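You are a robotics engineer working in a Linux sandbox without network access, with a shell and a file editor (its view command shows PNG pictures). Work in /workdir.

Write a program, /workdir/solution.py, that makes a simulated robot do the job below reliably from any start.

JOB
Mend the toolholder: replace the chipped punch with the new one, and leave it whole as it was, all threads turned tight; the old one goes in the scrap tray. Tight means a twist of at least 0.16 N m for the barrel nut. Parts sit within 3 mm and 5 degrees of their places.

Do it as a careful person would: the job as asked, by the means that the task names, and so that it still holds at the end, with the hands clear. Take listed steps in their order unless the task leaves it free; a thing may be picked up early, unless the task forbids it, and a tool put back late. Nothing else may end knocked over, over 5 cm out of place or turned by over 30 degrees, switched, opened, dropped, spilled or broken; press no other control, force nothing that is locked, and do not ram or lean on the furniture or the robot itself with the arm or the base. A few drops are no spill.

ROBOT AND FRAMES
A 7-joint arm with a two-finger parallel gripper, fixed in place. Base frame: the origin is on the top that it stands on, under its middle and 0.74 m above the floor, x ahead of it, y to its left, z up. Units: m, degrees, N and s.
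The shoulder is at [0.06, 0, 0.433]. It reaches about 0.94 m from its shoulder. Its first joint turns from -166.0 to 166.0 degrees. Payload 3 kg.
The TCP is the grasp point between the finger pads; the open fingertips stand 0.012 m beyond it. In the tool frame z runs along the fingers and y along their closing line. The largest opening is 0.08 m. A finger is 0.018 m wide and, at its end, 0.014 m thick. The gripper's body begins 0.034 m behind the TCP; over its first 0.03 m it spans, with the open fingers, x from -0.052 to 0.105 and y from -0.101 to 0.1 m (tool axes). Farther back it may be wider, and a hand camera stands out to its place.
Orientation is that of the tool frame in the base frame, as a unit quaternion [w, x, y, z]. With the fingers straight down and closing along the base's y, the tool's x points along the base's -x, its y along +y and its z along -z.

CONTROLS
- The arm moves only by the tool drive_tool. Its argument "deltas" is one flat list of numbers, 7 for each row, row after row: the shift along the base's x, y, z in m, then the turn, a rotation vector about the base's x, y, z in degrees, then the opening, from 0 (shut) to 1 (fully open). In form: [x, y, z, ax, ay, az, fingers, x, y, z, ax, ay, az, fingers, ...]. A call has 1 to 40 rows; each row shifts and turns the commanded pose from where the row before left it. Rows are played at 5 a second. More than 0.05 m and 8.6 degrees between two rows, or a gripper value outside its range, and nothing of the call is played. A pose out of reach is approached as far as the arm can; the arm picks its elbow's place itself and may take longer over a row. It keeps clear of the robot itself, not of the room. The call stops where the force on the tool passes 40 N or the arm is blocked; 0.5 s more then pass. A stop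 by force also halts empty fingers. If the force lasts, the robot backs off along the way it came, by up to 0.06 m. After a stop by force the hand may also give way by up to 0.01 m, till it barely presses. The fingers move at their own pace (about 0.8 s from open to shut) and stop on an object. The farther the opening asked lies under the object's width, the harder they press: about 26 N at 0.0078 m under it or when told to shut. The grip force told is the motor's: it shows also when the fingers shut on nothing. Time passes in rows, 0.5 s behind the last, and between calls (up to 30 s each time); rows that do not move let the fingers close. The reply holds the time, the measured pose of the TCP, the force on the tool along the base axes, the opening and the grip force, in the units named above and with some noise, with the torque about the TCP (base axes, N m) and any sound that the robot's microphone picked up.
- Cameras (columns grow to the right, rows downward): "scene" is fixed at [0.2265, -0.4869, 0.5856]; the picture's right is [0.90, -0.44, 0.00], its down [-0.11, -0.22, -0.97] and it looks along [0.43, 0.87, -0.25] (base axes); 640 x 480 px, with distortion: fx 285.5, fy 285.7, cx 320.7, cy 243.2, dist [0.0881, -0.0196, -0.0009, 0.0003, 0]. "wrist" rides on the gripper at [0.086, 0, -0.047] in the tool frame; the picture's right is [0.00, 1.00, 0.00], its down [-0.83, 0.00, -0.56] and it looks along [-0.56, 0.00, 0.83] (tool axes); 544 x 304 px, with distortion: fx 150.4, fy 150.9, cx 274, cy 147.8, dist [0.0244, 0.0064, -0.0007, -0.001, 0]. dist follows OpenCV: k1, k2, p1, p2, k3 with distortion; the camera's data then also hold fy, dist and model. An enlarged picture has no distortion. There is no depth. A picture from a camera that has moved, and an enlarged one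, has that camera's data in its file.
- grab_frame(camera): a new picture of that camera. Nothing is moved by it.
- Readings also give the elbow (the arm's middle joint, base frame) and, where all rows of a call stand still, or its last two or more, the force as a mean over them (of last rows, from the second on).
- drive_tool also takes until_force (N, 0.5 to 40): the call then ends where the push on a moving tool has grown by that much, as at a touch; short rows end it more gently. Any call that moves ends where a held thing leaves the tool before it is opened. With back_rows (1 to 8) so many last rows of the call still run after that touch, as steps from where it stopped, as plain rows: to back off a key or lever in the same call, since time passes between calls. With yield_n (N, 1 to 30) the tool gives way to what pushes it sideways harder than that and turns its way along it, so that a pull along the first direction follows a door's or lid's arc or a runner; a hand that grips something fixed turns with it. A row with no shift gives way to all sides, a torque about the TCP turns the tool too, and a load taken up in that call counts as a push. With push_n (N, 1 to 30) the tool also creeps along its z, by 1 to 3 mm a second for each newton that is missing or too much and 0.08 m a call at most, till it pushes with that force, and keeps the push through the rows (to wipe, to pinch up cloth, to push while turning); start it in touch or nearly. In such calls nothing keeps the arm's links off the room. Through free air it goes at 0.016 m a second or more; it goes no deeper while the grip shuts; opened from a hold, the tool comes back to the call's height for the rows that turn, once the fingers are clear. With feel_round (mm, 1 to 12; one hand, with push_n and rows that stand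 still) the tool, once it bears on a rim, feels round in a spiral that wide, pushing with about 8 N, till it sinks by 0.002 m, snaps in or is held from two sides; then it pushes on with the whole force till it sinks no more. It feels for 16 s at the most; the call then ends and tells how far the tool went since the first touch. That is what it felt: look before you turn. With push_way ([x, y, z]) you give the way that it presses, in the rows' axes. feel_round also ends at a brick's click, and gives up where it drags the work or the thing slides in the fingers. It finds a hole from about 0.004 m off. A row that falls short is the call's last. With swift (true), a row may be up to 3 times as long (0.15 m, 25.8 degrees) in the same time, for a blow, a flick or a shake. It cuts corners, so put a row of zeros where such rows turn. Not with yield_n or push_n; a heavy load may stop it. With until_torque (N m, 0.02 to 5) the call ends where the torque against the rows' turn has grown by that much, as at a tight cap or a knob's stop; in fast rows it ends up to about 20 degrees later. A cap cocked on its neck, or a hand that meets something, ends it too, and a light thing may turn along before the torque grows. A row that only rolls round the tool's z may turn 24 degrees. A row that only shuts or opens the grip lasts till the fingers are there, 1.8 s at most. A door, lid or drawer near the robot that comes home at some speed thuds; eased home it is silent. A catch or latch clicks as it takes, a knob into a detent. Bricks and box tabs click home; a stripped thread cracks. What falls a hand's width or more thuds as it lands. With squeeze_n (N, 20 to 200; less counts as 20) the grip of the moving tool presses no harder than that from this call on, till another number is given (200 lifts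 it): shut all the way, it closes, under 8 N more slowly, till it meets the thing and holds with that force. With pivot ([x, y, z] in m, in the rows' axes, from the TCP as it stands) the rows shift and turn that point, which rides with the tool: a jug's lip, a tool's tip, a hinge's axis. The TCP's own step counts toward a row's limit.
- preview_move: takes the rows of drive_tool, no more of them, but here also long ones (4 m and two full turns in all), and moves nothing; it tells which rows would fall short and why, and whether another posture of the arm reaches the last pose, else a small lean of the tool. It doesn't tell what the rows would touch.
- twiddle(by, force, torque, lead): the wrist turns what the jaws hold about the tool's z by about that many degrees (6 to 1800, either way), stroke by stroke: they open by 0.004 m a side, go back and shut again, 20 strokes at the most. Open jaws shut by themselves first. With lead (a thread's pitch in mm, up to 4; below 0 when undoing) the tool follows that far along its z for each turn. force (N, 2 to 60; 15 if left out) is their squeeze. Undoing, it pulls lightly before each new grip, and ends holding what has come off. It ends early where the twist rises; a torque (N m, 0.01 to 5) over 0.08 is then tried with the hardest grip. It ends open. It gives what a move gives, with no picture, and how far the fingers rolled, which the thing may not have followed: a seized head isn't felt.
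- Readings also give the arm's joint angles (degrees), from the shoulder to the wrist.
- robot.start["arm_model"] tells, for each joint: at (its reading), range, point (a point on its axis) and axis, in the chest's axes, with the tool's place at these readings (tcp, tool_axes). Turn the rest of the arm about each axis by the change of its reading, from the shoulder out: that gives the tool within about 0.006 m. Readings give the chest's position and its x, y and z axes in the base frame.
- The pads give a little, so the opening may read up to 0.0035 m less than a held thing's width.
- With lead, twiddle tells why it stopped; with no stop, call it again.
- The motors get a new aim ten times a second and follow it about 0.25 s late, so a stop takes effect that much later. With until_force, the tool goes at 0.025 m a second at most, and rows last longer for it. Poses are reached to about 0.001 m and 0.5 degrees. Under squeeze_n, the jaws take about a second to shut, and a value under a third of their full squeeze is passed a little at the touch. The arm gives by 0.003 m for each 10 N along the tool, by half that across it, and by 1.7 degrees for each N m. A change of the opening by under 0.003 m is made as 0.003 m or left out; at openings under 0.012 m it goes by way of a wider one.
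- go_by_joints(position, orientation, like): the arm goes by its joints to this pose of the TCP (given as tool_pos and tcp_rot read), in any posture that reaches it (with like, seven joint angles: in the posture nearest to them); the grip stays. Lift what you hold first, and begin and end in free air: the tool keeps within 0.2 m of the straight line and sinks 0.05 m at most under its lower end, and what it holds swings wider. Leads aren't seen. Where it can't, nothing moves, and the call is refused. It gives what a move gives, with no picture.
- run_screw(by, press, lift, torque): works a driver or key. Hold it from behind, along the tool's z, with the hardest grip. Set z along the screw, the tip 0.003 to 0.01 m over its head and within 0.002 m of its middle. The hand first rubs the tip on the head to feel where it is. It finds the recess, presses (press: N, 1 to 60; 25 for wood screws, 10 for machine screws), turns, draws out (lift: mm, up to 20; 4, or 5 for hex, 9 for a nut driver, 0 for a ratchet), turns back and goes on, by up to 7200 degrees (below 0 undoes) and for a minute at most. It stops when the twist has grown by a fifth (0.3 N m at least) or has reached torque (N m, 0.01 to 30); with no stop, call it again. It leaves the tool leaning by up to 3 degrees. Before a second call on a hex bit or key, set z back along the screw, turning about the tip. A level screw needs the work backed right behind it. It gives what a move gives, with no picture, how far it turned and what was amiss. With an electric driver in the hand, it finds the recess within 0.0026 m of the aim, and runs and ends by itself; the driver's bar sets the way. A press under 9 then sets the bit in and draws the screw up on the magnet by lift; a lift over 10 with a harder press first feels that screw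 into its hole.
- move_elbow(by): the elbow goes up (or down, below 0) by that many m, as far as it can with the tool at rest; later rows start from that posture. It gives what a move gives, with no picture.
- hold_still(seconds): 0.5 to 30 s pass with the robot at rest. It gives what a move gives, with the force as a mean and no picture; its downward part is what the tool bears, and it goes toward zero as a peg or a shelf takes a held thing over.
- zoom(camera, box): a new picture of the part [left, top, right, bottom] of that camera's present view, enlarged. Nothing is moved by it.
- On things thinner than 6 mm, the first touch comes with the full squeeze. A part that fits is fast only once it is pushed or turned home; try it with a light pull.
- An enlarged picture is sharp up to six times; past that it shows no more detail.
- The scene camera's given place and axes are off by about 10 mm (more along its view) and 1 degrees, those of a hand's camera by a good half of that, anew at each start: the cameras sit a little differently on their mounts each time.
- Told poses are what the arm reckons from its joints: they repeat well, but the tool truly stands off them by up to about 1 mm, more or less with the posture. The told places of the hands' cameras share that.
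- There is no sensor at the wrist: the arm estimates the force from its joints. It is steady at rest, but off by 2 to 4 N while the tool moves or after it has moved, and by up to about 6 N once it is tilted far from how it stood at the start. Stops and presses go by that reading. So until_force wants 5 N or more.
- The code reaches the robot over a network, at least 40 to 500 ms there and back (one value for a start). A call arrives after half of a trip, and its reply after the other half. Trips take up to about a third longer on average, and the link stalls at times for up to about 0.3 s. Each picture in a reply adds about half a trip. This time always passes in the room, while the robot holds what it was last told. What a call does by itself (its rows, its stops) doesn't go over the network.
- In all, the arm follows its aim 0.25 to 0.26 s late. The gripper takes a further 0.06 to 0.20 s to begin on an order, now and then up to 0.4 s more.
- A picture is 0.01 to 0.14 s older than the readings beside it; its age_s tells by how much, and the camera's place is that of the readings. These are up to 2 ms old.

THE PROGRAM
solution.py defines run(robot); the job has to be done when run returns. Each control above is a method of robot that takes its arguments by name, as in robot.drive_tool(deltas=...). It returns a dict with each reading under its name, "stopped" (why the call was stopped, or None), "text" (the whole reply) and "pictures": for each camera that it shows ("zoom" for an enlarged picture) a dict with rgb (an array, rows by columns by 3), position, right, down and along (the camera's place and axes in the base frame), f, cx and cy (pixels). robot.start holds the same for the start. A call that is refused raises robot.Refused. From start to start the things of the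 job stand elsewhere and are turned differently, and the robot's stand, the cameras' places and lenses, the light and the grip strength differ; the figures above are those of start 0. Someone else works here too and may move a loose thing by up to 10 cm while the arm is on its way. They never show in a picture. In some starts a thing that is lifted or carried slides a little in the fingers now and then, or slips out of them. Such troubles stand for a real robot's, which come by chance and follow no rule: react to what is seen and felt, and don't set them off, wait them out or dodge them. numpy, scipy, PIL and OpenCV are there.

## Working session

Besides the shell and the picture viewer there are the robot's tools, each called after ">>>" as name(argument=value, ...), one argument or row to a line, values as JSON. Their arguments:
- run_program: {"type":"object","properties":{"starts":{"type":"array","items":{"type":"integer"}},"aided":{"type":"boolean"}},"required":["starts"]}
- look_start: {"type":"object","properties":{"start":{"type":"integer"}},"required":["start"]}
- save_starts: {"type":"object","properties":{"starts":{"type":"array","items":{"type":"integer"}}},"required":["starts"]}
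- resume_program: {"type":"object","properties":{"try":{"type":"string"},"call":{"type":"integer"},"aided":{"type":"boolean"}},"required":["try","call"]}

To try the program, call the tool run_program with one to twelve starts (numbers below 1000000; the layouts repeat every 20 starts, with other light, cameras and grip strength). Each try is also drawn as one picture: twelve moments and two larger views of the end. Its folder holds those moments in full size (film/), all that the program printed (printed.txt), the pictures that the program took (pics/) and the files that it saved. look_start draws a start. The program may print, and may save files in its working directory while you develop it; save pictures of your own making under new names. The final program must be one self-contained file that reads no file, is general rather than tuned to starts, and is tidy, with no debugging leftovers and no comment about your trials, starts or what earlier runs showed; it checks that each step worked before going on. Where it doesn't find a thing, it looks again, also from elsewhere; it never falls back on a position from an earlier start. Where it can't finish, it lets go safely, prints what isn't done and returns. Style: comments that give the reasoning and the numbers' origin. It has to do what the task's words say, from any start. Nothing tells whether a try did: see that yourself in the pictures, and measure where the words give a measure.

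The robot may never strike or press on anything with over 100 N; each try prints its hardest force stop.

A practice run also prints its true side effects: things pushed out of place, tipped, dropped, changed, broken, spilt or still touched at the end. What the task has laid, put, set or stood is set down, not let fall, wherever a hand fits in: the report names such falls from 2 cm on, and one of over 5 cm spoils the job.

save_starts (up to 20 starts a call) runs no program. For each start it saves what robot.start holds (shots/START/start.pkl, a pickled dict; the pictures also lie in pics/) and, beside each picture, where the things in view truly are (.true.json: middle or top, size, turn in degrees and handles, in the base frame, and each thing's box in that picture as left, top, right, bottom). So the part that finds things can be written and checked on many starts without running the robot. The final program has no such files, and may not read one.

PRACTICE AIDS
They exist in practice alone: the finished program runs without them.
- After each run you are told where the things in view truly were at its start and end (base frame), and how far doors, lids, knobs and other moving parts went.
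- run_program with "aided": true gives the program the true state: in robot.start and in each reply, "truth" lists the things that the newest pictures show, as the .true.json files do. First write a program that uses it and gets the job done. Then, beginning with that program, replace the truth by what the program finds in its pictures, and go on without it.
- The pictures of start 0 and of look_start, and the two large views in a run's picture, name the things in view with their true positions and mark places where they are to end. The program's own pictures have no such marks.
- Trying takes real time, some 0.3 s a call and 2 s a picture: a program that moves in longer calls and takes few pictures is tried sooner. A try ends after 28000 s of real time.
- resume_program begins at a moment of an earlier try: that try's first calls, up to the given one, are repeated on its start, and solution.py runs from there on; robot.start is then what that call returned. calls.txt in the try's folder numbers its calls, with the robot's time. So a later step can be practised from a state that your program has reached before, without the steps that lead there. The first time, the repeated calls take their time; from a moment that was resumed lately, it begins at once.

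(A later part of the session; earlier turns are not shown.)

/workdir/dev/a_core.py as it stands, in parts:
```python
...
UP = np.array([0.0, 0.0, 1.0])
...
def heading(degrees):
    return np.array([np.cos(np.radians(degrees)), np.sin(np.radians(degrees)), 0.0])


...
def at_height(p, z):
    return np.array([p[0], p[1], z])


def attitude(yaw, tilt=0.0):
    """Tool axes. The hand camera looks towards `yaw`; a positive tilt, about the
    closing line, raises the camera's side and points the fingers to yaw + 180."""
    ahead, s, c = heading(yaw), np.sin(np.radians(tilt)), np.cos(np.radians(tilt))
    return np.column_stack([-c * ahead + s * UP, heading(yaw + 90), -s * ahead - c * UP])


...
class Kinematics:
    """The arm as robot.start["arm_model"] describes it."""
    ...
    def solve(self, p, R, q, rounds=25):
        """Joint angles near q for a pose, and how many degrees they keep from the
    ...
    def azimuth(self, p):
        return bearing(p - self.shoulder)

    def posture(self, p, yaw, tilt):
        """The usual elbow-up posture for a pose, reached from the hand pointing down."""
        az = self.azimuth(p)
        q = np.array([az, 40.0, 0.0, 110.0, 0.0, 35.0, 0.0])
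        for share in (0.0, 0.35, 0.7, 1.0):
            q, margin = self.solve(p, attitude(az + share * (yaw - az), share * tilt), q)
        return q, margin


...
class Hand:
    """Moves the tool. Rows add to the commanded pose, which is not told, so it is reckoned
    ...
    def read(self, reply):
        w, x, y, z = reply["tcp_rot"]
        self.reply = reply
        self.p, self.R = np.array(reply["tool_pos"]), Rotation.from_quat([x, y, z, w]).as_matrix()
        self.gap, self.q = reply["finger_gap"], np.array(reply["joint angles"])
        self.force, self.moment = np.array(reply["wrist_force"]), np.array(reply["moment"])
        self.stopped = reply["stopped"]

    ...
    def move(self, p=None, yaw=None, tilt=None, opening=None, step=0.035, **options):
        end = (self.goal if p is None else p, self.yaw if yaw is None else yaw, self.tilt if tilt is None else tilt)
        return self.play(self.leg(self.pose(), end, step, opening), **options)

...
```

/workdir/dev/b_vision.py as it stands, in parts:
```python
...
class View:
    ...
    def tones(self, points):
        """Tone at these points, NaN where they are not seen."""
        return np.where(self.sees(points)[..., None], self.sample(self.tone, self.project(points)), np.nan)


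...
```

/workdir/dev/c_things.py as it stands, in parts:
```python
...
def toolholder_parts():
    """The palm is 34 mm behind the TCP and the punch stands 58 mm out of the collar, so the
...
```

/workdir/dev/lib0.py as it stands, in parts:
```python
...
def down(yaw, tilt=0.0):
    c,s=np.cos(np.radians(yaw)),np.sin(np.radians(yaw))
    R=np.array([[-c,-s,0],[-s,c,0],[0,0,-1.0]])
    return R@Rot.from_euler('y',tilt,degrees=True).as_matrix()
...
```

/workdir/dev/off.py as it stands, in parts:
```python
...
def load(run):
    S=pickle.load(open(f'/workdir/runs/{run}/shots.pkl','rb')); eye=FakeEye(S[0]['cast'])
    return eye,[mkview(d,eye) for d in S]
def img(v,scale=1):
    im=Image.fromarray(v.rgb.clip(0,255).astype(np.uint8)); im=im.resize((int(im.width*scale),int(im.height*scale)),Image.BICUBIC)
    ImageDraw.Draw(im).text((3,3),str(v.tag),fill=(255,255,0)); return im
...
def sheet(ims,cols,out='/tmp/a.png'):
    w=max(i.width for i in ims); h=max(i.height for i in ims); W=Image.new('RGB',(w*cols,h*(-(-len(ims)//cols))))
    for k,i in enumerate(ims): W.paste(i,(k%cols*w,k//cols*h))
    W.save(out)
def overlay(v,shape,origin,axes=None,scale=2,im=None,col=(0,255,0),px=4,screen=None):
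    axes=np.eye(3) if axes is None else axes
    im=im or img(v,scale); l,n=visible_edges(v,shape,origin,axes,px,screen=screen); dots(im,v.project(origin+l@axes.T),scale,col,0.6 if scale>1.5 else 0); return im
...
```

```bash
cd /workdir && cut -c1-220 runs/016_start5/log.txt; cut -c1-220 runs/016_start10/log.txt; python3 - <<'E'
exec(open('/workdir/dev/off.py').read())
st=pickle.load(open('shots/5/start.pkl','rb')); K=Kinematics(st); print(K.low,K.high)
for p in ([0.364,0.806,0.066],[0.545,0.285,0.055],[0.456,0.725,0.066]):
    p=np.array(p); az=K.azimuth(p); print(p,az,np.linalg.norm(p[:2]-K.shoulder[:2]))
    for tilt in (-30,-15,0,15,30,45,60):
        print('%4d'%tilt,' '.join('%4.0f'%K.posture(p,az+d,tilt)[1] for d in range(-160,221,20)))
E
```

```text
 16  19.8 tray [ 0.2251  0.7546 27.8493]
 24  37.1 holder [ 0.2536  0.658  44.4319] [ 0.0084  0.0026 -0.0048  0.0017 -0.0022 -0.0025] [0.7826 0.77   0.7882 0.8279]
 24  37.1 tray [ 0.2213  0.7567 28.3909]
 24  37.1 candidates new punch [(0.25, array([0.364, 0.805])), (0.03, array([-0.005,  0.32 ])), (0.03, array([-0.007,  0.317])), (0.02, array([0.032, 0.355])), (0.02, array([0.05, 0.37])), (0.02, array([0.308, 0.782])), 
 24  37.1 block [ 0.3808  0.8217 44.    ]
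 24  37.1 parking punch collar [0.2536 0.558  0.    ] (0.016928932188134533, -40.000000000000014, 45)
 24  37.1 parking stripper spring [0.1836 0.558  0.    ] (0.019928932188134532, 180.0, 45)
 24  37.1 parking stripper nose [0.0836 0.608  0.    ] (0.031682095443363666, 140.0, 0)
 24  37.1 parking barrel nut [0.0036 0.658  0.    ] (0.014232274179171781, 140.0, 0)
          truth barrel nut [0.254, 0.658, 0.06] tilt 0 yaw 45.0
 26  41.3 fitted barrel nut [-0.1458 -0.2655 -0.4084] like 0.72
 29  46.5 gripped barrel nut 0.0416 45.3 [ 0.4208 -0.4993  0.    ]
 32  52.9 unscrew 180 -0.32 [5.3 0.6 0.4] None
 35  59.9 unscrew 360 -0.05 [ 3.4 -1.6 -1.1] None
 38  67.0 unscrew 540 -0.03 [1.5 3.9 1. ] None
 41  73.2 unscrew 720 -0.17 [1.5 1.5 1.4] None
 44  80.0 unscrew 900 -0.15 [0.8 3.1 0.2] None
 47  86.3 unscrew 1080 -0.3 [2.8 2.2 0.4] None
 50  92.6 unscrew 1260 -0.24 [3.8 1.7 1.7] None
 52  97.1 lifted barrel nut True None 0.0416 [ 0.6  0.8 -4.1]
          truth barrel nut [0.253, 0.657, 0.154] tilt 0 yaw -131.0
 53  97.1 held barrel nut foot [-2.2229 -0.5138 50.4283] change [-2.8925 -0.4783  0.4304 -0.0397] like 0.84 gap 0.0416
          truth barrel nut [0.005, 0.659, 0.041] tilt 0 yaw -110.0
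 55 101.1 held barrel nut foot [-1.5363 -0.9804 50.3666] change [ 0.6865 -0.4666 -0.0617 -1.2277] like 0.73 gap 0.0416
          truth barrel nut [0.002, 0.658, 0.042] tilt 1 yaw 70.0
 58 112.9 held barrel nut foot [-1.2274  0.6794 50.1924] change [ 0.309   1.6597 -0.1741  1.1947] like 0.77 gap 0.0416
 61 117.7 touch barrel nut [-0.1697  0.5265  0.0092] stopped in row 8: the force on the tool changed by [-0.5  0.9 -1.6]
          truth barrel nut [0.003, 0.658, 0.029] tilt 0 yaw 71.0
 64 119.9 sight barrel nut [ 0.0031  0.6585 -0.0003] moved [-0.493   0.5178 -0.3103] like 0.76
          truth stripper nose [0.254, 0.658, 0.088] tilt 0 yaw 45.0
 66 124.5 fitted stripper nose [-0.0106  0.3617 -0.2139] like 0.37
 69 129.1 gripped stripper nose 0.0194 44.9 [ 0.4208 -0.5993  0.    ]
 70 131.0 lifted stripper nose True None 0.0194 [-0.2  0.6 -1. ]
          truth stripper nose [0.254, 0.657, 0.136] tilt 1 yaw 45.0
 71 131.0 held stripper nose foot [-0.3804  0.7276 18.9572] change [-0.1741 -0.0129  0.4587 -0.0579] like 0.75 gap 0.0194
          truth stripper nose [0.084, 0.607, 0.023] tilt 1 yaw 5.0
 73 134.8 held stripper nose foot [ 0.2985  0.4441 18.7914] change [ 0.6789 -0.2835 -0.1658  0.3915] like 0.52 gap 0.0194
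 76 139.6 touch stripper nose [-0.6581  0.5672 -0.4894] stopped in row 8: the force on the tool changed by [-0.6  0.8  1.9]
          truth stripper nose [0.083, 0.608, 0.011] tilt 0 yaw 5.0
 79 141.8 sight stripper nose [ 0.0826  0.6087 -0.0005] moved [-0.9653  0.7455 -0.5004] like 0.50
          truth stripper spring [0.254, 0.657, 0.065] tilt 0 yaw 45.0
 81 145.3 fitted stripper spring [-0.2267 -0.587   0.1761] like 0.83
 84 150.9 gripped stripper spring 0.0253 45 [-0.0792  0.8007  0.6   ]
 85 153.4 lifted stripper spring True None 0.0253 [-1.3 -0.3 -0.2]
          truth stripper spring [0.254, 0.658, 0.136] tilt 0 yaw 44.0
 86 153.4 held stripper spring foot [-13.2093   0.5284  14.0105] change [ 0.5671  1.3244  0.0683 -0.0363] like 0.88 gap 0.0253
          truth stripper spring [0.184, 0.557, 0.024] tilt 0 yaw -16.0
 88 157.8 held stripper spring foot [-13.6017  -0.2545  13.7262] change [-0.3924 -0.7829 -0.2842  0.1237] like 0.96 gap 0.0253
 91 162.3 touch stripper spring [-0.2497  0.1271  0.3764] stopped in row 8: the force on the tool changed by [-1.3 -0.3  1.9]
          truth stripper spring [0.184, 0.557, 0.012] tilt 0 yaw -16.0
 94 164.6 sight stripper spring [0.1831 0.5579 0.0001] moved [-0.5067 -0.1469  0.1107] like 0.94
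          truth punch collar [0.254, 0.658, 0.046] tilt 0 yaw 45.0
 96 167.8 fitted punch collar [-0.118  -0.3098 -2.2949] like 0.60
 99 173.9 gripped punch collar 0.0293 45.6 [ 0.0208 -0.2993  0.2   ]
100 176.7 lifted punch collar True None 0.0293 [-2.9 -1.  -0.7]
          truth punch collar [0.254, 0.657, 0.132] tilt 0 yaw 46.0
101 176.7 held punch collar foot [-11.4633  -0.6714  11.5531] change [-0.1684 -0.88   -0.0621  0.4076] like 0.75 gap 0.0293
          truth punch collar [0.255, 0.557, 0.02] tilt 0 yaw 45.0
103 179.9 held punch collar foot [-14.6921  -1.0056  12.4779] change [-3.2288 -0.3341  0.9249  2.5612] like 0.80 gap 0.0293
106 184.8 touch punch collar [ 0.3159 -0.5812 -2.6674] stopped in row 9: the force on the tool changed by [-1.6  0.2  3.2]
          truth punch collar [0.254, 0.558, 0.007] tilt 0 yaw 46.0
109 187.0 sight punch collar [0.2531 0.5589 0.0001] moved [-0.4673  0.858   0.0596] like 0.81
          truth chipped punch [0.254, 0.657, 0.071] tilt 0 yaw 42.0
111 190.1 fitted chipped punch [-0.1998  0.1871  0.1749] like 0.36
114 195.2 gripped chipped punch 0.011 45 [ 0.3208  0.1007 -0.1   ]
115 196.8 lifted chipped punch True None 0.011 [-1.9  0.2 -2.8]
          truth chipped punch [0.254, 0.657, 0.101] tilt 0 yaw 42.0
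116 196.8 held chipped punch foot [-43.1295  -0.3482  25.0486] change [ 0.0766 -0.0783  0.0828  0.0965] like 0.67 gap 0.011
          truth chipped punch [0.225, 0.758, 0.09] tilt 66 yaw 95.0
118 201.8 held chipped punch foot [-44.0085   0.5192  25.1496] change [-0.879   0.8674  0.1011 -0.1164] like 0.52 gap 0.011
119 201.8 tray [ 0.2186  0.7609 28.296 ]
122 208.0 touch chipped punch [-0.0208  0.1801 -1.6043] stopped in row 10: the force on the tool changed b [-0.9  0.9  1.6]
 16  20.7 tray [ 0.5798  0.3842 40.26  ]
 24  38.7 holder [ 0.5462  0.2839 -0.515 ] [-0.0041  0.002  -0.0075  0.0088  0.0134  0.01  ] [0.7789 0.7916 0.7581 0.8299]
 24  38.7 tray [ 0.5773  0.3837 36.8253]
 24  38.7 candidates new punch [(0.26, array([0.723, 0.33 ])), (0.02, array([0.184, 0.229])), (0.0, array([0.193, 0.129])), (0.02, array([0.739, 0.308])), (0.02, array([0.217, 0.078])), (0.04, array([0.679, 0.324])), (0.
 24  38.7 block [  0.7458   0.3216 340.    ]
[-164.  -99. -164.    6. -164.  -33. -209.] [164.  99. 164. 174. 164. 179. 119.]
[0.364 0.806 0.066] 69.34119196690406 0.8613891164856915
 -30   -1   -1   -1   -1   -1   -1   -1   -1   -1   -1   -1   -1   -1   -1   -1   -1   -1   -1   -1   -1
 -15   -1   -1   -1   -1   -1   -1   -1   -1   -1   -1   -1   -1   -1   -1   -1   -1   -1   -1   -1   -1
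   0   -1   -1   -1   -1   -1   -1   -1   -1   -1   -1   -1   -1   -1   -1   -1   -1   -1   -1   -1   -1
  15   -1   -1   -1   -1   -1   -1   -1   -1   -1   -1   -1   -1   -1   -1   -1   -1   -1   -1   -1   -1
  30   -1   -1   -1   -1   -1   -1   -1   -1   -1   -1   -1   -1   -1   -1   -1   -1   -1   -1   -1   -1
  45    8   -1   -1   -1   -1   -1   -1   -1   -1   -1   -1   -1   -1   -1   -1   -1   10    8   -1   -1
  60    6   -1   -1   -1   -1   -1   -1   -1   -1   -1   -1   -1   -1   -1   -1   -1    6   -1   -1   -1
[0.545 0.285 0.055] 30.444885322394995 0.5624526735646298
 -30   -1    2   16   26   32   38   20    8    4    8   20   37   34   33   32   31   31   31   32   28
 -15   -1   11   26   38   46   42   34   29   27   29   34   42   47   45   43   42   41   40   40   29
   0    5   23   35   44   53   52   51   51   51   51   51   52   53   53   52   50   49   47   46   30
  15   25   37   48   55   54   53   52   52   52   52   52   53   54   55   49   43   38   36   40   34
  30   32   38   51   53   52   49   47   45   44   45   47   49   52   53   50   36   33   29   33   20
  45   16   48   50   50   47   43   38   34   33   34   38   43   47   50   50   48   16    2   10   19
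  60   15   44   46   44   40   33   25   14   -1   14   25   33   40   44   46   44   15   -1   -1   -1
[0.456 0.725 0.066] 61.36241584622364 0.8260519414661526
 -30   -1   -1   -1   -1   -1   -1   18   22   23   22   19   -1   -1   -1   -1   -1   -1   -1   -1   -1
 -15   -1   -1   -1   -1   -1   -1   -1   15   17   15   -1   -1   -1   -1   -1   -1   -1   -1   -1   -1
   0   -1   -1   -1   -1   -1   -1   -1   -1   -1   -1   -1   -1   -1   -1   -1   -1   -1   -1   -1   -1
  15   -1   -1   -1   -1   -1   -1   -1   -1   -1   -1   -1   -1   -1   -1   -1   -1   15   16   10   -1
  30   -1   17   -1   -1   -1   -1   -1   -1   -1   -1   -1   -1   -1   -1   -1   20   23   -1   -1   -1
  45   22   21   10   -1   -1   -1   -1   -1   -1   -1   -1   -1   -1   -1   10   19   -1   19   -1   -1
  60   16   16    4   -1   -1   -1   -1   -1   -1   -1   -1   -1   -1   -1    4   15    9    7   -1   -1
```

```bash
cd /workdir && cat > /tmp/v6.py <<'E'
exec(open('/workdir/dev/off.py').read())
eye,V=load('016_start5'); eye.mount=V[-2].saved_mount; eye.doubt=.002
for v in V[9::3]: print(v.tag,(v.told_p-v.tool_p)@v.tool_R*1000, Rotation.from_matrix(v.tool_R.T@v.told_R).as_rotvec(degrees=True))
P={p.name:p for p in toolholder_parts()}; H=np.array([.2536,.658,0]); ims=[]
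def g(v): return v
for v in V:
    if v.tag.endswith('fitted') and 'nut' not in v.tag:
        p=P[v.tag[:-7]]; ims.append(overlay(v,p.shape,H+p.seat*UP,scale=1.5)); 
        body = H+p.seat*UP + np.linspace(0.25, 0.85, 5)[:, None] * p.shape.height * UP; print(v.tag,v.tones(body+.33*p.width*v.told_R[:,0]).round(2).tolist())
    if v.tag=='punch collar held': ims.append(img(v,1.5))
sheet(ims,2)
E
python3 /tmp/v6.py
```

```text
cal [ 85.3531   0.7052 -47.2773] [-26.9522 -26.8003  87.0382]
cal [ 84.9949  -0.4379 -47.452 ] [-26.7968 -26.8482  87.0556]
barrel nut held [ 85.4821  -0.9333 -47.3828] [-26.8057 -26.7936  87.0589]
stripper nose fitted [ 86.0546   0.9256 -47.1154] [-26.9382 -26.6943  87.0679]
stripper nose at [ 86.5297   0.4737 -47.2272] [-26.7552 -26.6624  87.0525]
stripper spring held [ 86.0335  -0.3539 -46.8633] [-26.8137 -26.8179  87.0422]
punch collar held [ 86.6343  -0.613  -46.8288] [-26.8095 -26.8701  87.054 ]
chipped punch fitted [ 86.0455  -0.4348 -46.8171] [-26.7225 -26.7724  87.031 ]
tray [ 86.6255   0.3504 -47.579 ] [-26.7743 -26.8418  87.081 ]
stripper nose fitted [[3.940000057220459, 0.4699999988079071, -0.550000011920929], [4.0, 0.44999998807907104, -0.5099999904632568], [4.639999866485596, 0.3700000047683716, -0.5699999928474426], [4.429999828338623, 0.3799999952316284, -0.5899999737739563], [3.859999895095825, 0.41999998688697815, -0.5899999737739563]]
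stripper spring fitted [[5.300000190734863, 0.17000000178813934, -1.1200000047683716], [5.289999961853027, 0.17000000178813934, -1.1200000047683716], [5.289999961853027, 0.17000000178813934, -1.1200000047683716], [5.289999961853027, 0.17000000178813934, -1.1100000143051147], [5.269999980926514, 0.18000000715255737, -1.1299999952316284]]
punch collar fitted [[4.46999979019165, -0.0, -0.019999999552965164], [4.46999979019165, -0.0, -0.019999999552965164], [4.480000019073486, -0.0, -0.019999999552965164], [4.480000019073486, 0.0, -0.019999999552965164], [4.46999979019165, 0.0, -0.009999999776482582]]
chipped punch fitted [[4.010000228881836, 0.05999999865889549, 0.07000000029802322], [4.019999980926514, 0.05999999865889549, 0.07999999821186066], [4.059999942779541, 0.05999999865889549, 0.10999999940395355], [4.090000152587891, 0.03999999910593033, 0.12999999523162842], [4.070000171661377, 0.03999999910593033, 0.12999999523162842]]
```

View /tmp/a.png

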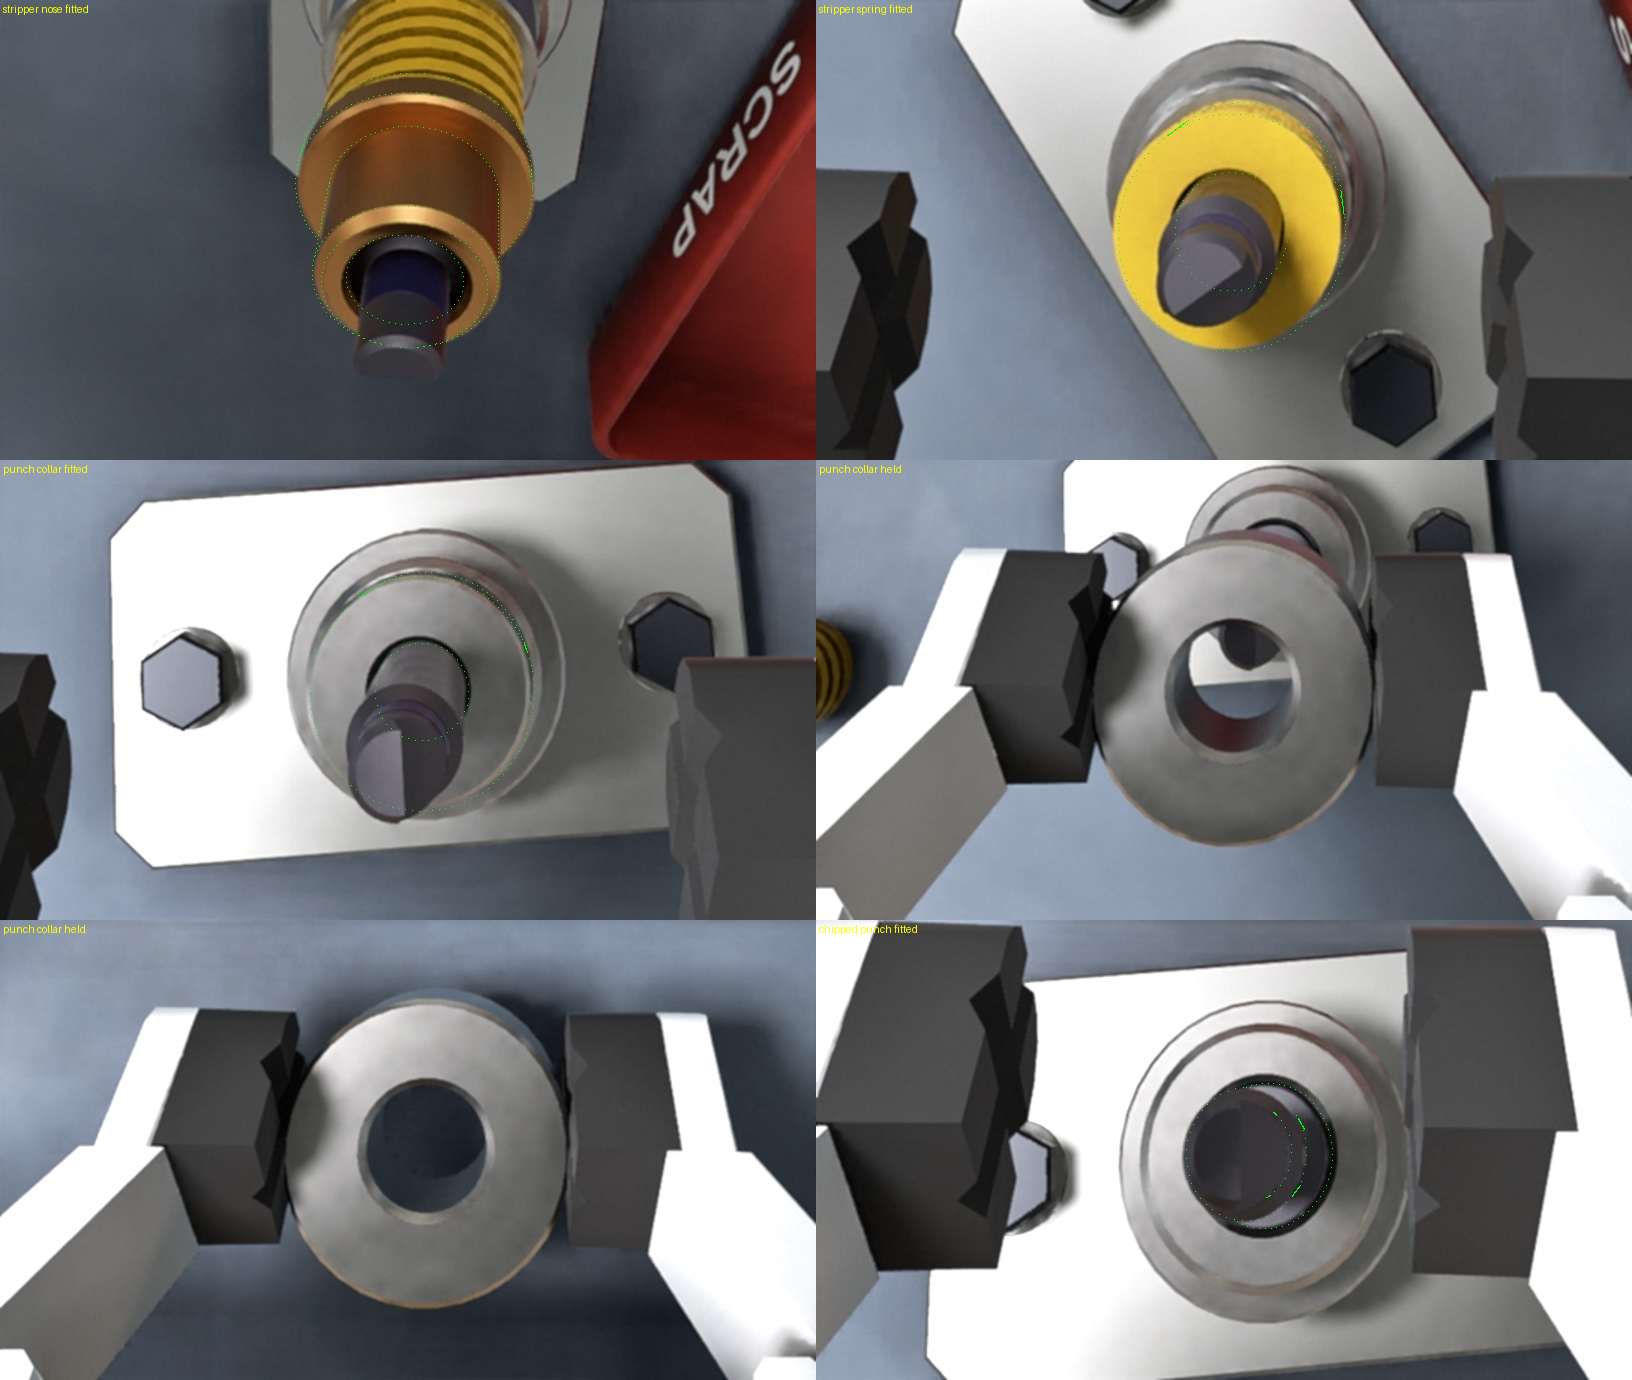

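```bash
cd /workdir && cat > dev/e9.py <<'E'
def note(*a): pass
def run(robot):
    np.set_printoptions(precision=2, suppress=True, linewidth=250)
    h=Hand(robot)
    for p,yaw,tilt in [((.25,.6,.33),100,0),((.25,.62,.2),140,0),((.25,.62,.19),140,0),((.2,.55,.2),140,30),((.2,.55,.2),140,30)]:
        h.move(np.array(p),yaw,tilt); out=[(h.p-p)*1000]
        for k in range(2):
            r=robot.grab_frame(camera='wrist'); out.append((np.array(r['tool_pos'])-p)*1000)
        c=(np.array(r['pictures']['wrist']['position'])-r['tool_pos'])@h.R*1000
        for k in range(2):
            r=robot.hold_still(seconds=1); out.append((np.array(r['tool_pos'])-p)*1000)
        print(*out,'cam',c)
    print(r['tcp_rot'],robot.grab_frame(camera='wrist')['pictures']['wrist']['right'])
    h.move(np.array((.3,.68,.3)),70,0)
    az=69.3
    for d,tilt in [(0,0),(0,-15),(0,-30),(0,-45),(180,30),(180,45),(150,45),(-160,45)]:
      for z in (0.066,0.08):
        rows=[];p,R=h.aim,h.aim_R
        for p1,y,t in [(h.aim,az+d/2,0),(h.aim,az+d,tilt),(np.array([.364,.806,.16]),az+d,tilt),(np.array([.364,.806,z]),az+d,tilt)]:
            R1=attitude(y,t); rows+=[*(p1-p),*Rotation.from_matrix(R1@R.T).as_rotvec(degrees=True),0.5]; p,R=p1,R1
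        print(d,tilt,z,robot.preview_move(deltas=[float(v) for v in rows])['text'][:200].replace('\n',' '))
E
cat dev/a_core.py dev/e9.py > solution.py
```

```text
(no output)
```

>>> run_program(
  starts=[5],
  aided=true,
)

```text
start 5: the program crashed; ended at 4 s after 2 calls; force stops 0; side effects: none; picture: runs/017_start5/film.png
truly, at the start (base frame, m): new punch middle [0.364, 0.806, 0.05], turned 45.0 degrees; stripper nose middle [0.254, 0.658, 0.088], turned 45.0 degrees; barrel nut middle [0.254, 0.658, 0.06], turned 45.0 degrees; chipped punch middle [0.254, 0.658, 0.071], turned 45.0 degrees; unit scrap top [0.22, 0.76, 0.004], turned 28.0 degrees
truly, at the end (base frame, m): new punch middle [0.364, 0.806, 0.05], turned 45.0 degrees; stripper nose middle [0.254, 0.658, 0.088], turned 45.0 degrees; barrel nut middle [0.254, 0.658, 0.06], turned 45.0 degrees; chipped punch middle [0.254, 0.658, 0.071], turned 45.0 degrees; unit scrap top [0.22, 0.76, 0.004], turned 28.0 degrees; scrap tray middle [0.22, 0.76, 0.014], turned 28.0 degrees; punch block middle [0.381, 0.823, 0.011], turned 45.0 degrees; leaflet middle [0.102, 0.915, 0.133], turned 48.0 degrees
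Traceback (most recent call last):
  File "solution.py", line 296, in run
    r=robot.grab_frame(camera='wrist'); out.append((np.array(r['tool_pos'])-p)*1000)
                                                             ~^^^^^^^^^^^^
KeyError: 'tool_pos'
```

```bash
cd /workdir && python3 - <<'E'
s=open('dev/e9.py').read()
s=s.replace("    h=Hand(robot)\n","    h=Hand(robot); c0=(np.array(robot.start['pictures']['wrist']['position'])-h.p)@h.R; print('cam0',c0*1000)\n")
s=s.replace("out.append((np.array(r['tool_pos'])-p)*1000)\n        c=(np.array(r['pictures']['wrist']['position'])-r['tool_pos'])@h.R*1000","out.append((np.array(r['pictures']['wrist']['position'])-h.R@c0-p)*1000)\n        c=0")
s=s.replace("        print(*out,'cam',c)","        r2=robot.grab_frame(camera='wrist'); out.append((np.array(r2['pictures']['wrist']['position'])-h.R@c0-p)*1000); print(*out)")
open('dev/e9.py','w').write(s)
E
cat dev/a_core.py dev/e9.py > solution.py
```

```text
(no output)
```

>>> run_program(
  starts=[5],
  aided=true,
)

```text
start 5: the program ran to its end; ended at 30 s after 48 calls; force stops 0; side effects: none; picture: runs/018_start5/film.png
truly, at the start (base frame, m): new punch middle [0.364, 0.806, 0.05], turned 45.0 degrees; stripper nose middle [0.254, 0.658, 0.088], turned 45.0 degrees; barrel nut middle [0.254, 0.658, 0.06], turned 45.0 degrees; chipped punch middle [0.254, 0.658, 0.071], turned 45.0 degrees; unit scrap top [0.22, 0.76, 0.004], turned 28.0 degrees
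truly, at the end (base frame, m): new punch middle [0.364, 0.806, 0.05], turned 45.0 degrees; stripper nose middle [0.254, 0.658, 0.088], turned 45.0 degrees; barrel nut middle [0.254, 0.658, 0.06], turned 45.0 degrees; chipped punch middle [0.254, 0.658, 0.071], turned 45.0 degrees; unit scrap top [0.22, 0.76, 0.004], turned 28.0 degrees; scrap tray middle [0.22, 0.76, 0.014], turned 28.0 degrees; punch block middle [0.381, 0.823, 0.011], turned 45.0 degrees; leaflet middle [0.102, 0.915, 0.133], turned 48.0 degrees
cam0 [ 86.6   0.  -47.3]
[-0.1 -0.7  0.1] [-1.29  0.04  0.05] [-1.29 -0.06 -0.05] [ 0.  -0.8  0.1] [-0.1 -0.8  0.1] [-1.49 -0.06 -0.05]
[-0.2  0.  -0.1] [-1.58  0.91 -0.07] [-1.58  0.91  0.03] [-0.2  0.   0.1] [-0.2  0.   0.1] [-1.58  0.81  0.03]
[ 0.3 -0.5  0.4] [-1.44  0.26  0.23] [-1.54  0.26  0.23] [ 0.1 -0.5  0.5] [ 0.1 -0.5  0.5] [-1.54  0.26  0.33]
[0.7 0.2 0.6] [-0.81  1.04 -0.02] [-0.91  1.14 -0.02] [0.4 0.4 0.4] [0.4 0.3 0.4] [-0.91  1.24 -0.12]
[-0.5 -0.2 -0.7] [-1.96  0.52 -1.21] [-1.96  0.52 -1.21] [-0.5 -0.2 -0.5] [-0.5 -0.2 -0.5] [-1.96  0.52 -1.11]
[0.089, 0.907, -0.33, 0.244] [-0.64 -0.77  0.  ]
0 0 0.066 would fall short: row 3, 4 (row 3: the arm is stretched; short by 0.076 m and 0.0 degrees; no clear posture reaches the last pose from here)
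0 0 0.08 would fall short: row 3, 4 (row 3: the arm is stretched; short by 0.076 m and 0.0 degrees; no clear posture reaches the last pose from here)
0 -15 0.066 would fall short: row 3, 4 (row 3: the arm is stretched; short by 0.012 m and 0.0 degrees; no clear posture reaches the last pose from here)
0 -15 0.08 would fall short: row 3, 4 (row 3: the arm is stretched; short by 0.012 m and 0.0 degrees; no clear posture reaches the last pose from here)
0 -30 0.066 every row is in reach
0 -30 0.08 every row is in reach
0 -45 0.066 every row is in reach
0 -45 0.08 every row is in reach
180 30 0.066 every row is in reach
180 30 0.08 every row is in reach
180 45 0.066 every row is in reach
180 45 0.08 every row is in reach
150 45 0.066 every row is in reach
150 45 0.08 every row is in reach
-160 45 0.066 every row is in reach
-160 45 0.08 every row is in reach
```

```bash
cd /workdir && cat > /tmp/d1.py <<'E'
exec(open('/workdir/dev/off.py').read())
for run in ('016_start5','016_start10','009_start2','012_start2'):
    S=pickle.load(open(f'/workdir/runs/{run}/shots.pkl','rb'))
    A=np.vstack([np.c_[d['tool_R'],np.eye(3)] for d in S]); b=np.concatenate([d['told_p']-d['tool_p'] for d in S])
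    x=np.linalg.lstsq(A,b,rcond=1e-3)[0]; r=(A@x-b).reshape(-1,3)*1000
    print(run,x*1000,'rms',r.std(0),'max',np.abs(r).max(0))
print(S[0]['told_R'],S[0]['told_p'])
E
python3 /tmp/d1.py; cat start0/pics/000_wrist.json
```

```text
016_start5 [ 95.9918   7.539  -66.9256  -4.3463  14.1134 -24.4806] rms [25.0194 71.7116 27.9758] max [134.6619 422.6477 165.445 ]
016_start10 [  66.0419    7.0791 -247.6551   15.0652  -16.4654 -213.7281] rms [58.1545 16.8151 48.4053] max [203.4767  50.9136 174.527 ]
009_start2 [ 85.5784  -0.0779 -47.0381  -0.938   -0.0978   0.2676] rms [0.2426 0.2851 0.1982] max [0.7966 0.981  0.5581]
012_start2 [ 85.8441  -0.0109 -47.4333  -0.954    0.027   -0.0942] rms [0.1708 0.2068 0.187 ] max [0.4356 0.7006 0.3661]
[[ 0.7658  0.6315 -0.1216]
 [ 0.6431 -0.7521  0.1441]
 [-0.0005 -0.1886 -0.9821]] [0.1641 0.607  0.2558]
{"position": [0.3805, 0.3113, 0.3797], "right": [-0.0011, 1.0, -0.0004], "down": [0.8264, 0.0012, 0.5631], "along": [0.5631, 0.0003, -0.8264], "f": 150.4, "cx": 274.0, "cy": 147.8, "fy": 150.9, "dist": [0.0244, 0.0064, -0.0007, -0.001, 0], "model": "radial", "age_s": 0.02}
```

```bash
cd /workdir && python3 - <<'E'
s=open('dev/a_core.py').read()
s=s.replace('''        """The usual elbow-up posture for a pose, reached from the hand pointing down."""''','''        """The usual elbow-up posture for a pose, reached from the hand pointing down nearby."""''')
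s=s.replace('''        for share in (0.0, 0.35, 0.7, 1.0):
            q, margin = self.solve(p, attitude(az + share * (yaw - az), share * tilt), q)
''','''        near = at_height(self.shoulder + 0.6 * heading(az), p[2])
        for turned, tilted, out in ((0.5, 0, 0), (1, 0, 0), (1, 0.5, 0), (1, 1, 0.5), (1, 1, 1)):
            q, margin = self.solve(near + out * (p - near), attitude(az + turned * (yaw - az), tilted * tilt), q)
''')
open('dev/a_core.py','w').write(s)
E
python3 - <<'E'
exec(open('/workdir/dev/off.py').read())
st=pickle.load(open('shots/5/start.pkl','rb')); K=Kinematics(st); t=time.time()
for p in ([0.364,0.806,0.066],[0.364,0.806,0.19],[0.545,0.285,0.055],[0.148,0.481,0.055]):
    p=np.array(p); az=K.azimuth(p); print(p,az,np.linalg.norm(p[:2]-K.shoulder[:2]))
    print('    ',' '.join('%4.0f'%d for d in range(-160,221,20)))
    for tilt in (-45,-30,-15,0,15,30,45,60):
        print('%4d'%tilt,' '.join('%4.0f'%K.posture(p,az+d,tilt)[1] for d in range(-160,221,20)))
print((time.time()-t)/640)
p=np.array([0.364,0.806,0.066]); az=K.azimuth(p)
for d,tilt in [(0,-30),(0,-40),(180,30),(180,45),(150,45),(-160,45),(-160,35)]: print(d,tilt,*K.posture(p,az+d,tilt))
E
```

```text
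[0.364 0.806 0.066] 69.34119196690406 0.8613891164856915
     -160 -140 -120 -100  -80  -60  -40  -20    0   20   40   60   80  100  120  140  160  180  200  220
 -45   -1   -1   -1   -1   -1   -1   -1    9   10    9   -1   -1   -1   -1   -1   -1   -1   -1   -1   -1
 -30   -1   -1   -1   -1   -1   -1   -1   -1   -1   -1   -1   -1   -1   -1   -1   -1   -1   -1   -1   -1
 -15   -1   -1   -1   -1   -1   -1   -1   -1   -1   -1   -1   -1   -1   -1   -1   -1   -1   -1   -1   -1
   0   -1   -1   -1   -1   -1   -1   -1   -1   -1   -1   -1   -1   -1   -1   -1   -1   -1   -1   -1   -1
  15   -1   -1   -1   -1   -1   -1   -1   -1   -1   -1   -1   -1   -1   -1   -1   -1   -1   -1   -1   -1
  30   -1   -1   -1   -1   -1   -1   -1   -1   -1   -1   -1   -1   -1   -1   -1   -1   -1   -1   -1   -1
  45    8   -1   -1   -1   -1   -1   -1   -1   -1   -1   -1   -1   -1   -1   -1   -1   10    8   -1   -1
  60    7   -1   -1   -1   -1   -1   -1   -1   -1   -1   -1   -1   -1   -1   -1   -1    7   -1   -1   -1
[0.364 0.806 0.19 ] 69.34119196690406 0.8613891164856915
     -160 -140 -120 -100  -80  -60  -40  -20    0   20   40   60   80  100  120  140  160  180  200  220
 -45   -1   -1   -1   -1   -1   -1   25   31   33   31   27   -1   -1   -1   -1   -1   -1   -1   -1   -1
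 -30   -1   -1   -1   -1   -1   -1   26   31   33   31   26   -1   -1   -1   -1   -1   -1   -1   -1   -1
 -15   -1   -1   -1   -1   -1   -1   -1   -1   -1   -1   -1   -1   -1   -1   -1   -1   -1   -1   -1   -1
   0   -1   -1   -1   -1   -1   -1   -1   -1   -1   -1   -1   -1   -1   -1   -1   -1   -1   -1   -1   -1
  15   -1   -1   -1   -1   -1   -1   -1   -1   -1   -1   -1   -1   -1   -1   -1   -1   -1   -1   -1   -1
  30   -1    8   -1   -1   -1   -1   -1   -1   -1   -1   -1   -1   -1   -1   -1   26   30   27   19   -1
  45   14   26   -1   -1   -1   -1   -1   -1   -1   -1   -1   -1   -1   -1   -1   31   33   30   16   -1
  60   32   29   14   -1   -1   -1   -1   -1   -1   -1   -1   -1   -1   -1   15   31   32   13   10   -1
[0.545 0.285 0.055] 30.444885322394995 0.5624526735646298
     -160 -140 -120 -100  -80  -60  -40  -20    0   20   40   60   80  100  120  140  160  180  200  220
 -45   -1   -1    8   15   19   24   13   -1   -1   -1   13   27   31   33   32   30   28   26   26   25
 -30   -1    2   17   25   34   36   20    8    4    8   20   36   41   40   39   38   37   35   35   28
 -15   -1   11   27   38   47   41   34   29   27   29   34   41   49   48   46   45   44   42   40   31
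   0    5   24   39   48   53   52   51   51   51   51   51   52   53   53   52   51   50   48   44   32
  15   26   43   50   54   54   53   53   52   52   52   53   53   54   55   49   43   39   38   43   36
  30   39   49   53   53   52   49   47   45   44   45   47   49   51   53   49   35   36   29   35   34
  45   17   39   53   50   47   42   38   34   33   34   38   42   46   49   48   47   17    3   10   18
  60   12   34   50   44   39   33   25   14   -1   14   25   33   39   43   42   43   -1   -1   -1    1
[0.148 0.481 0.055] 79.64379821469953 0.48896565319048735
     -160 -140 -120 -100  -80  -60  -40  -20    0   20   40   60   80  100  120  140  160  180  200  220
 -45   -1   -1    7   12   11   13    4   -1   -1   -1    6   30   34   37   38   38   37   36   35   33
 -30   -1    4   16   21   25   28   11   -1   -1   -1   12   28   42   45   45   45   44   43   42   35
 -15   -1   13   26   36   42   32   25   20   18   20   25   32   41   44   48   50   51   49   47   37
   0    9   28   42   44   43   42   41   41   41   41   42   42   43   43   44   45   46   46   47   40
  15   44   47   47   45   46   48   49   51   51   51   49   48   46   45   41   34   31   32   36   43
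  30   28   46   47   47   51   55   55   54   53   54   55   55   51   47   46   42   26   21   25   35
  45   13   37   47   50   53   50   48   46   45   46   48   51   53   50   47   39   13   -1    4   15
  60   12   36   48   49   46   42   38   34   33   34   38   43   47   50   47   43   -1   -1   -1   -1
0.007239393517374992
0 -30 [69.3072 94.1413  0.1232 26.7853 -0.1674 29.0547  0.0486] -1.0
0 -40 [69.3013 87.9327  0.0699 43.7486 -0.1768  8.3289  0.1025] 11.06732678945697
180 30 [  65.7955   94.6021   11.4943   26.4772  -15.7255   29.5323 -175.8577] -1.0
180 45 [  62.2383   91.1858   10.6547   40.6039  -33.8043    4.3411 -158.9491] 7.814207844721153
150 45 [  72.9485   90.732    -8.4487   34.4619  -45.48     23.4994 -106.1079] 8.268013551341369
-160 45 [ 76.388   91.098  -15.3062  35.4426  72.8551  20.6064 110.4981] 7.90197838022921
-160 35 [ 77.889   95.668  -30.5956  27.9214  64.9836  32.319  119.    ] -1.0
```

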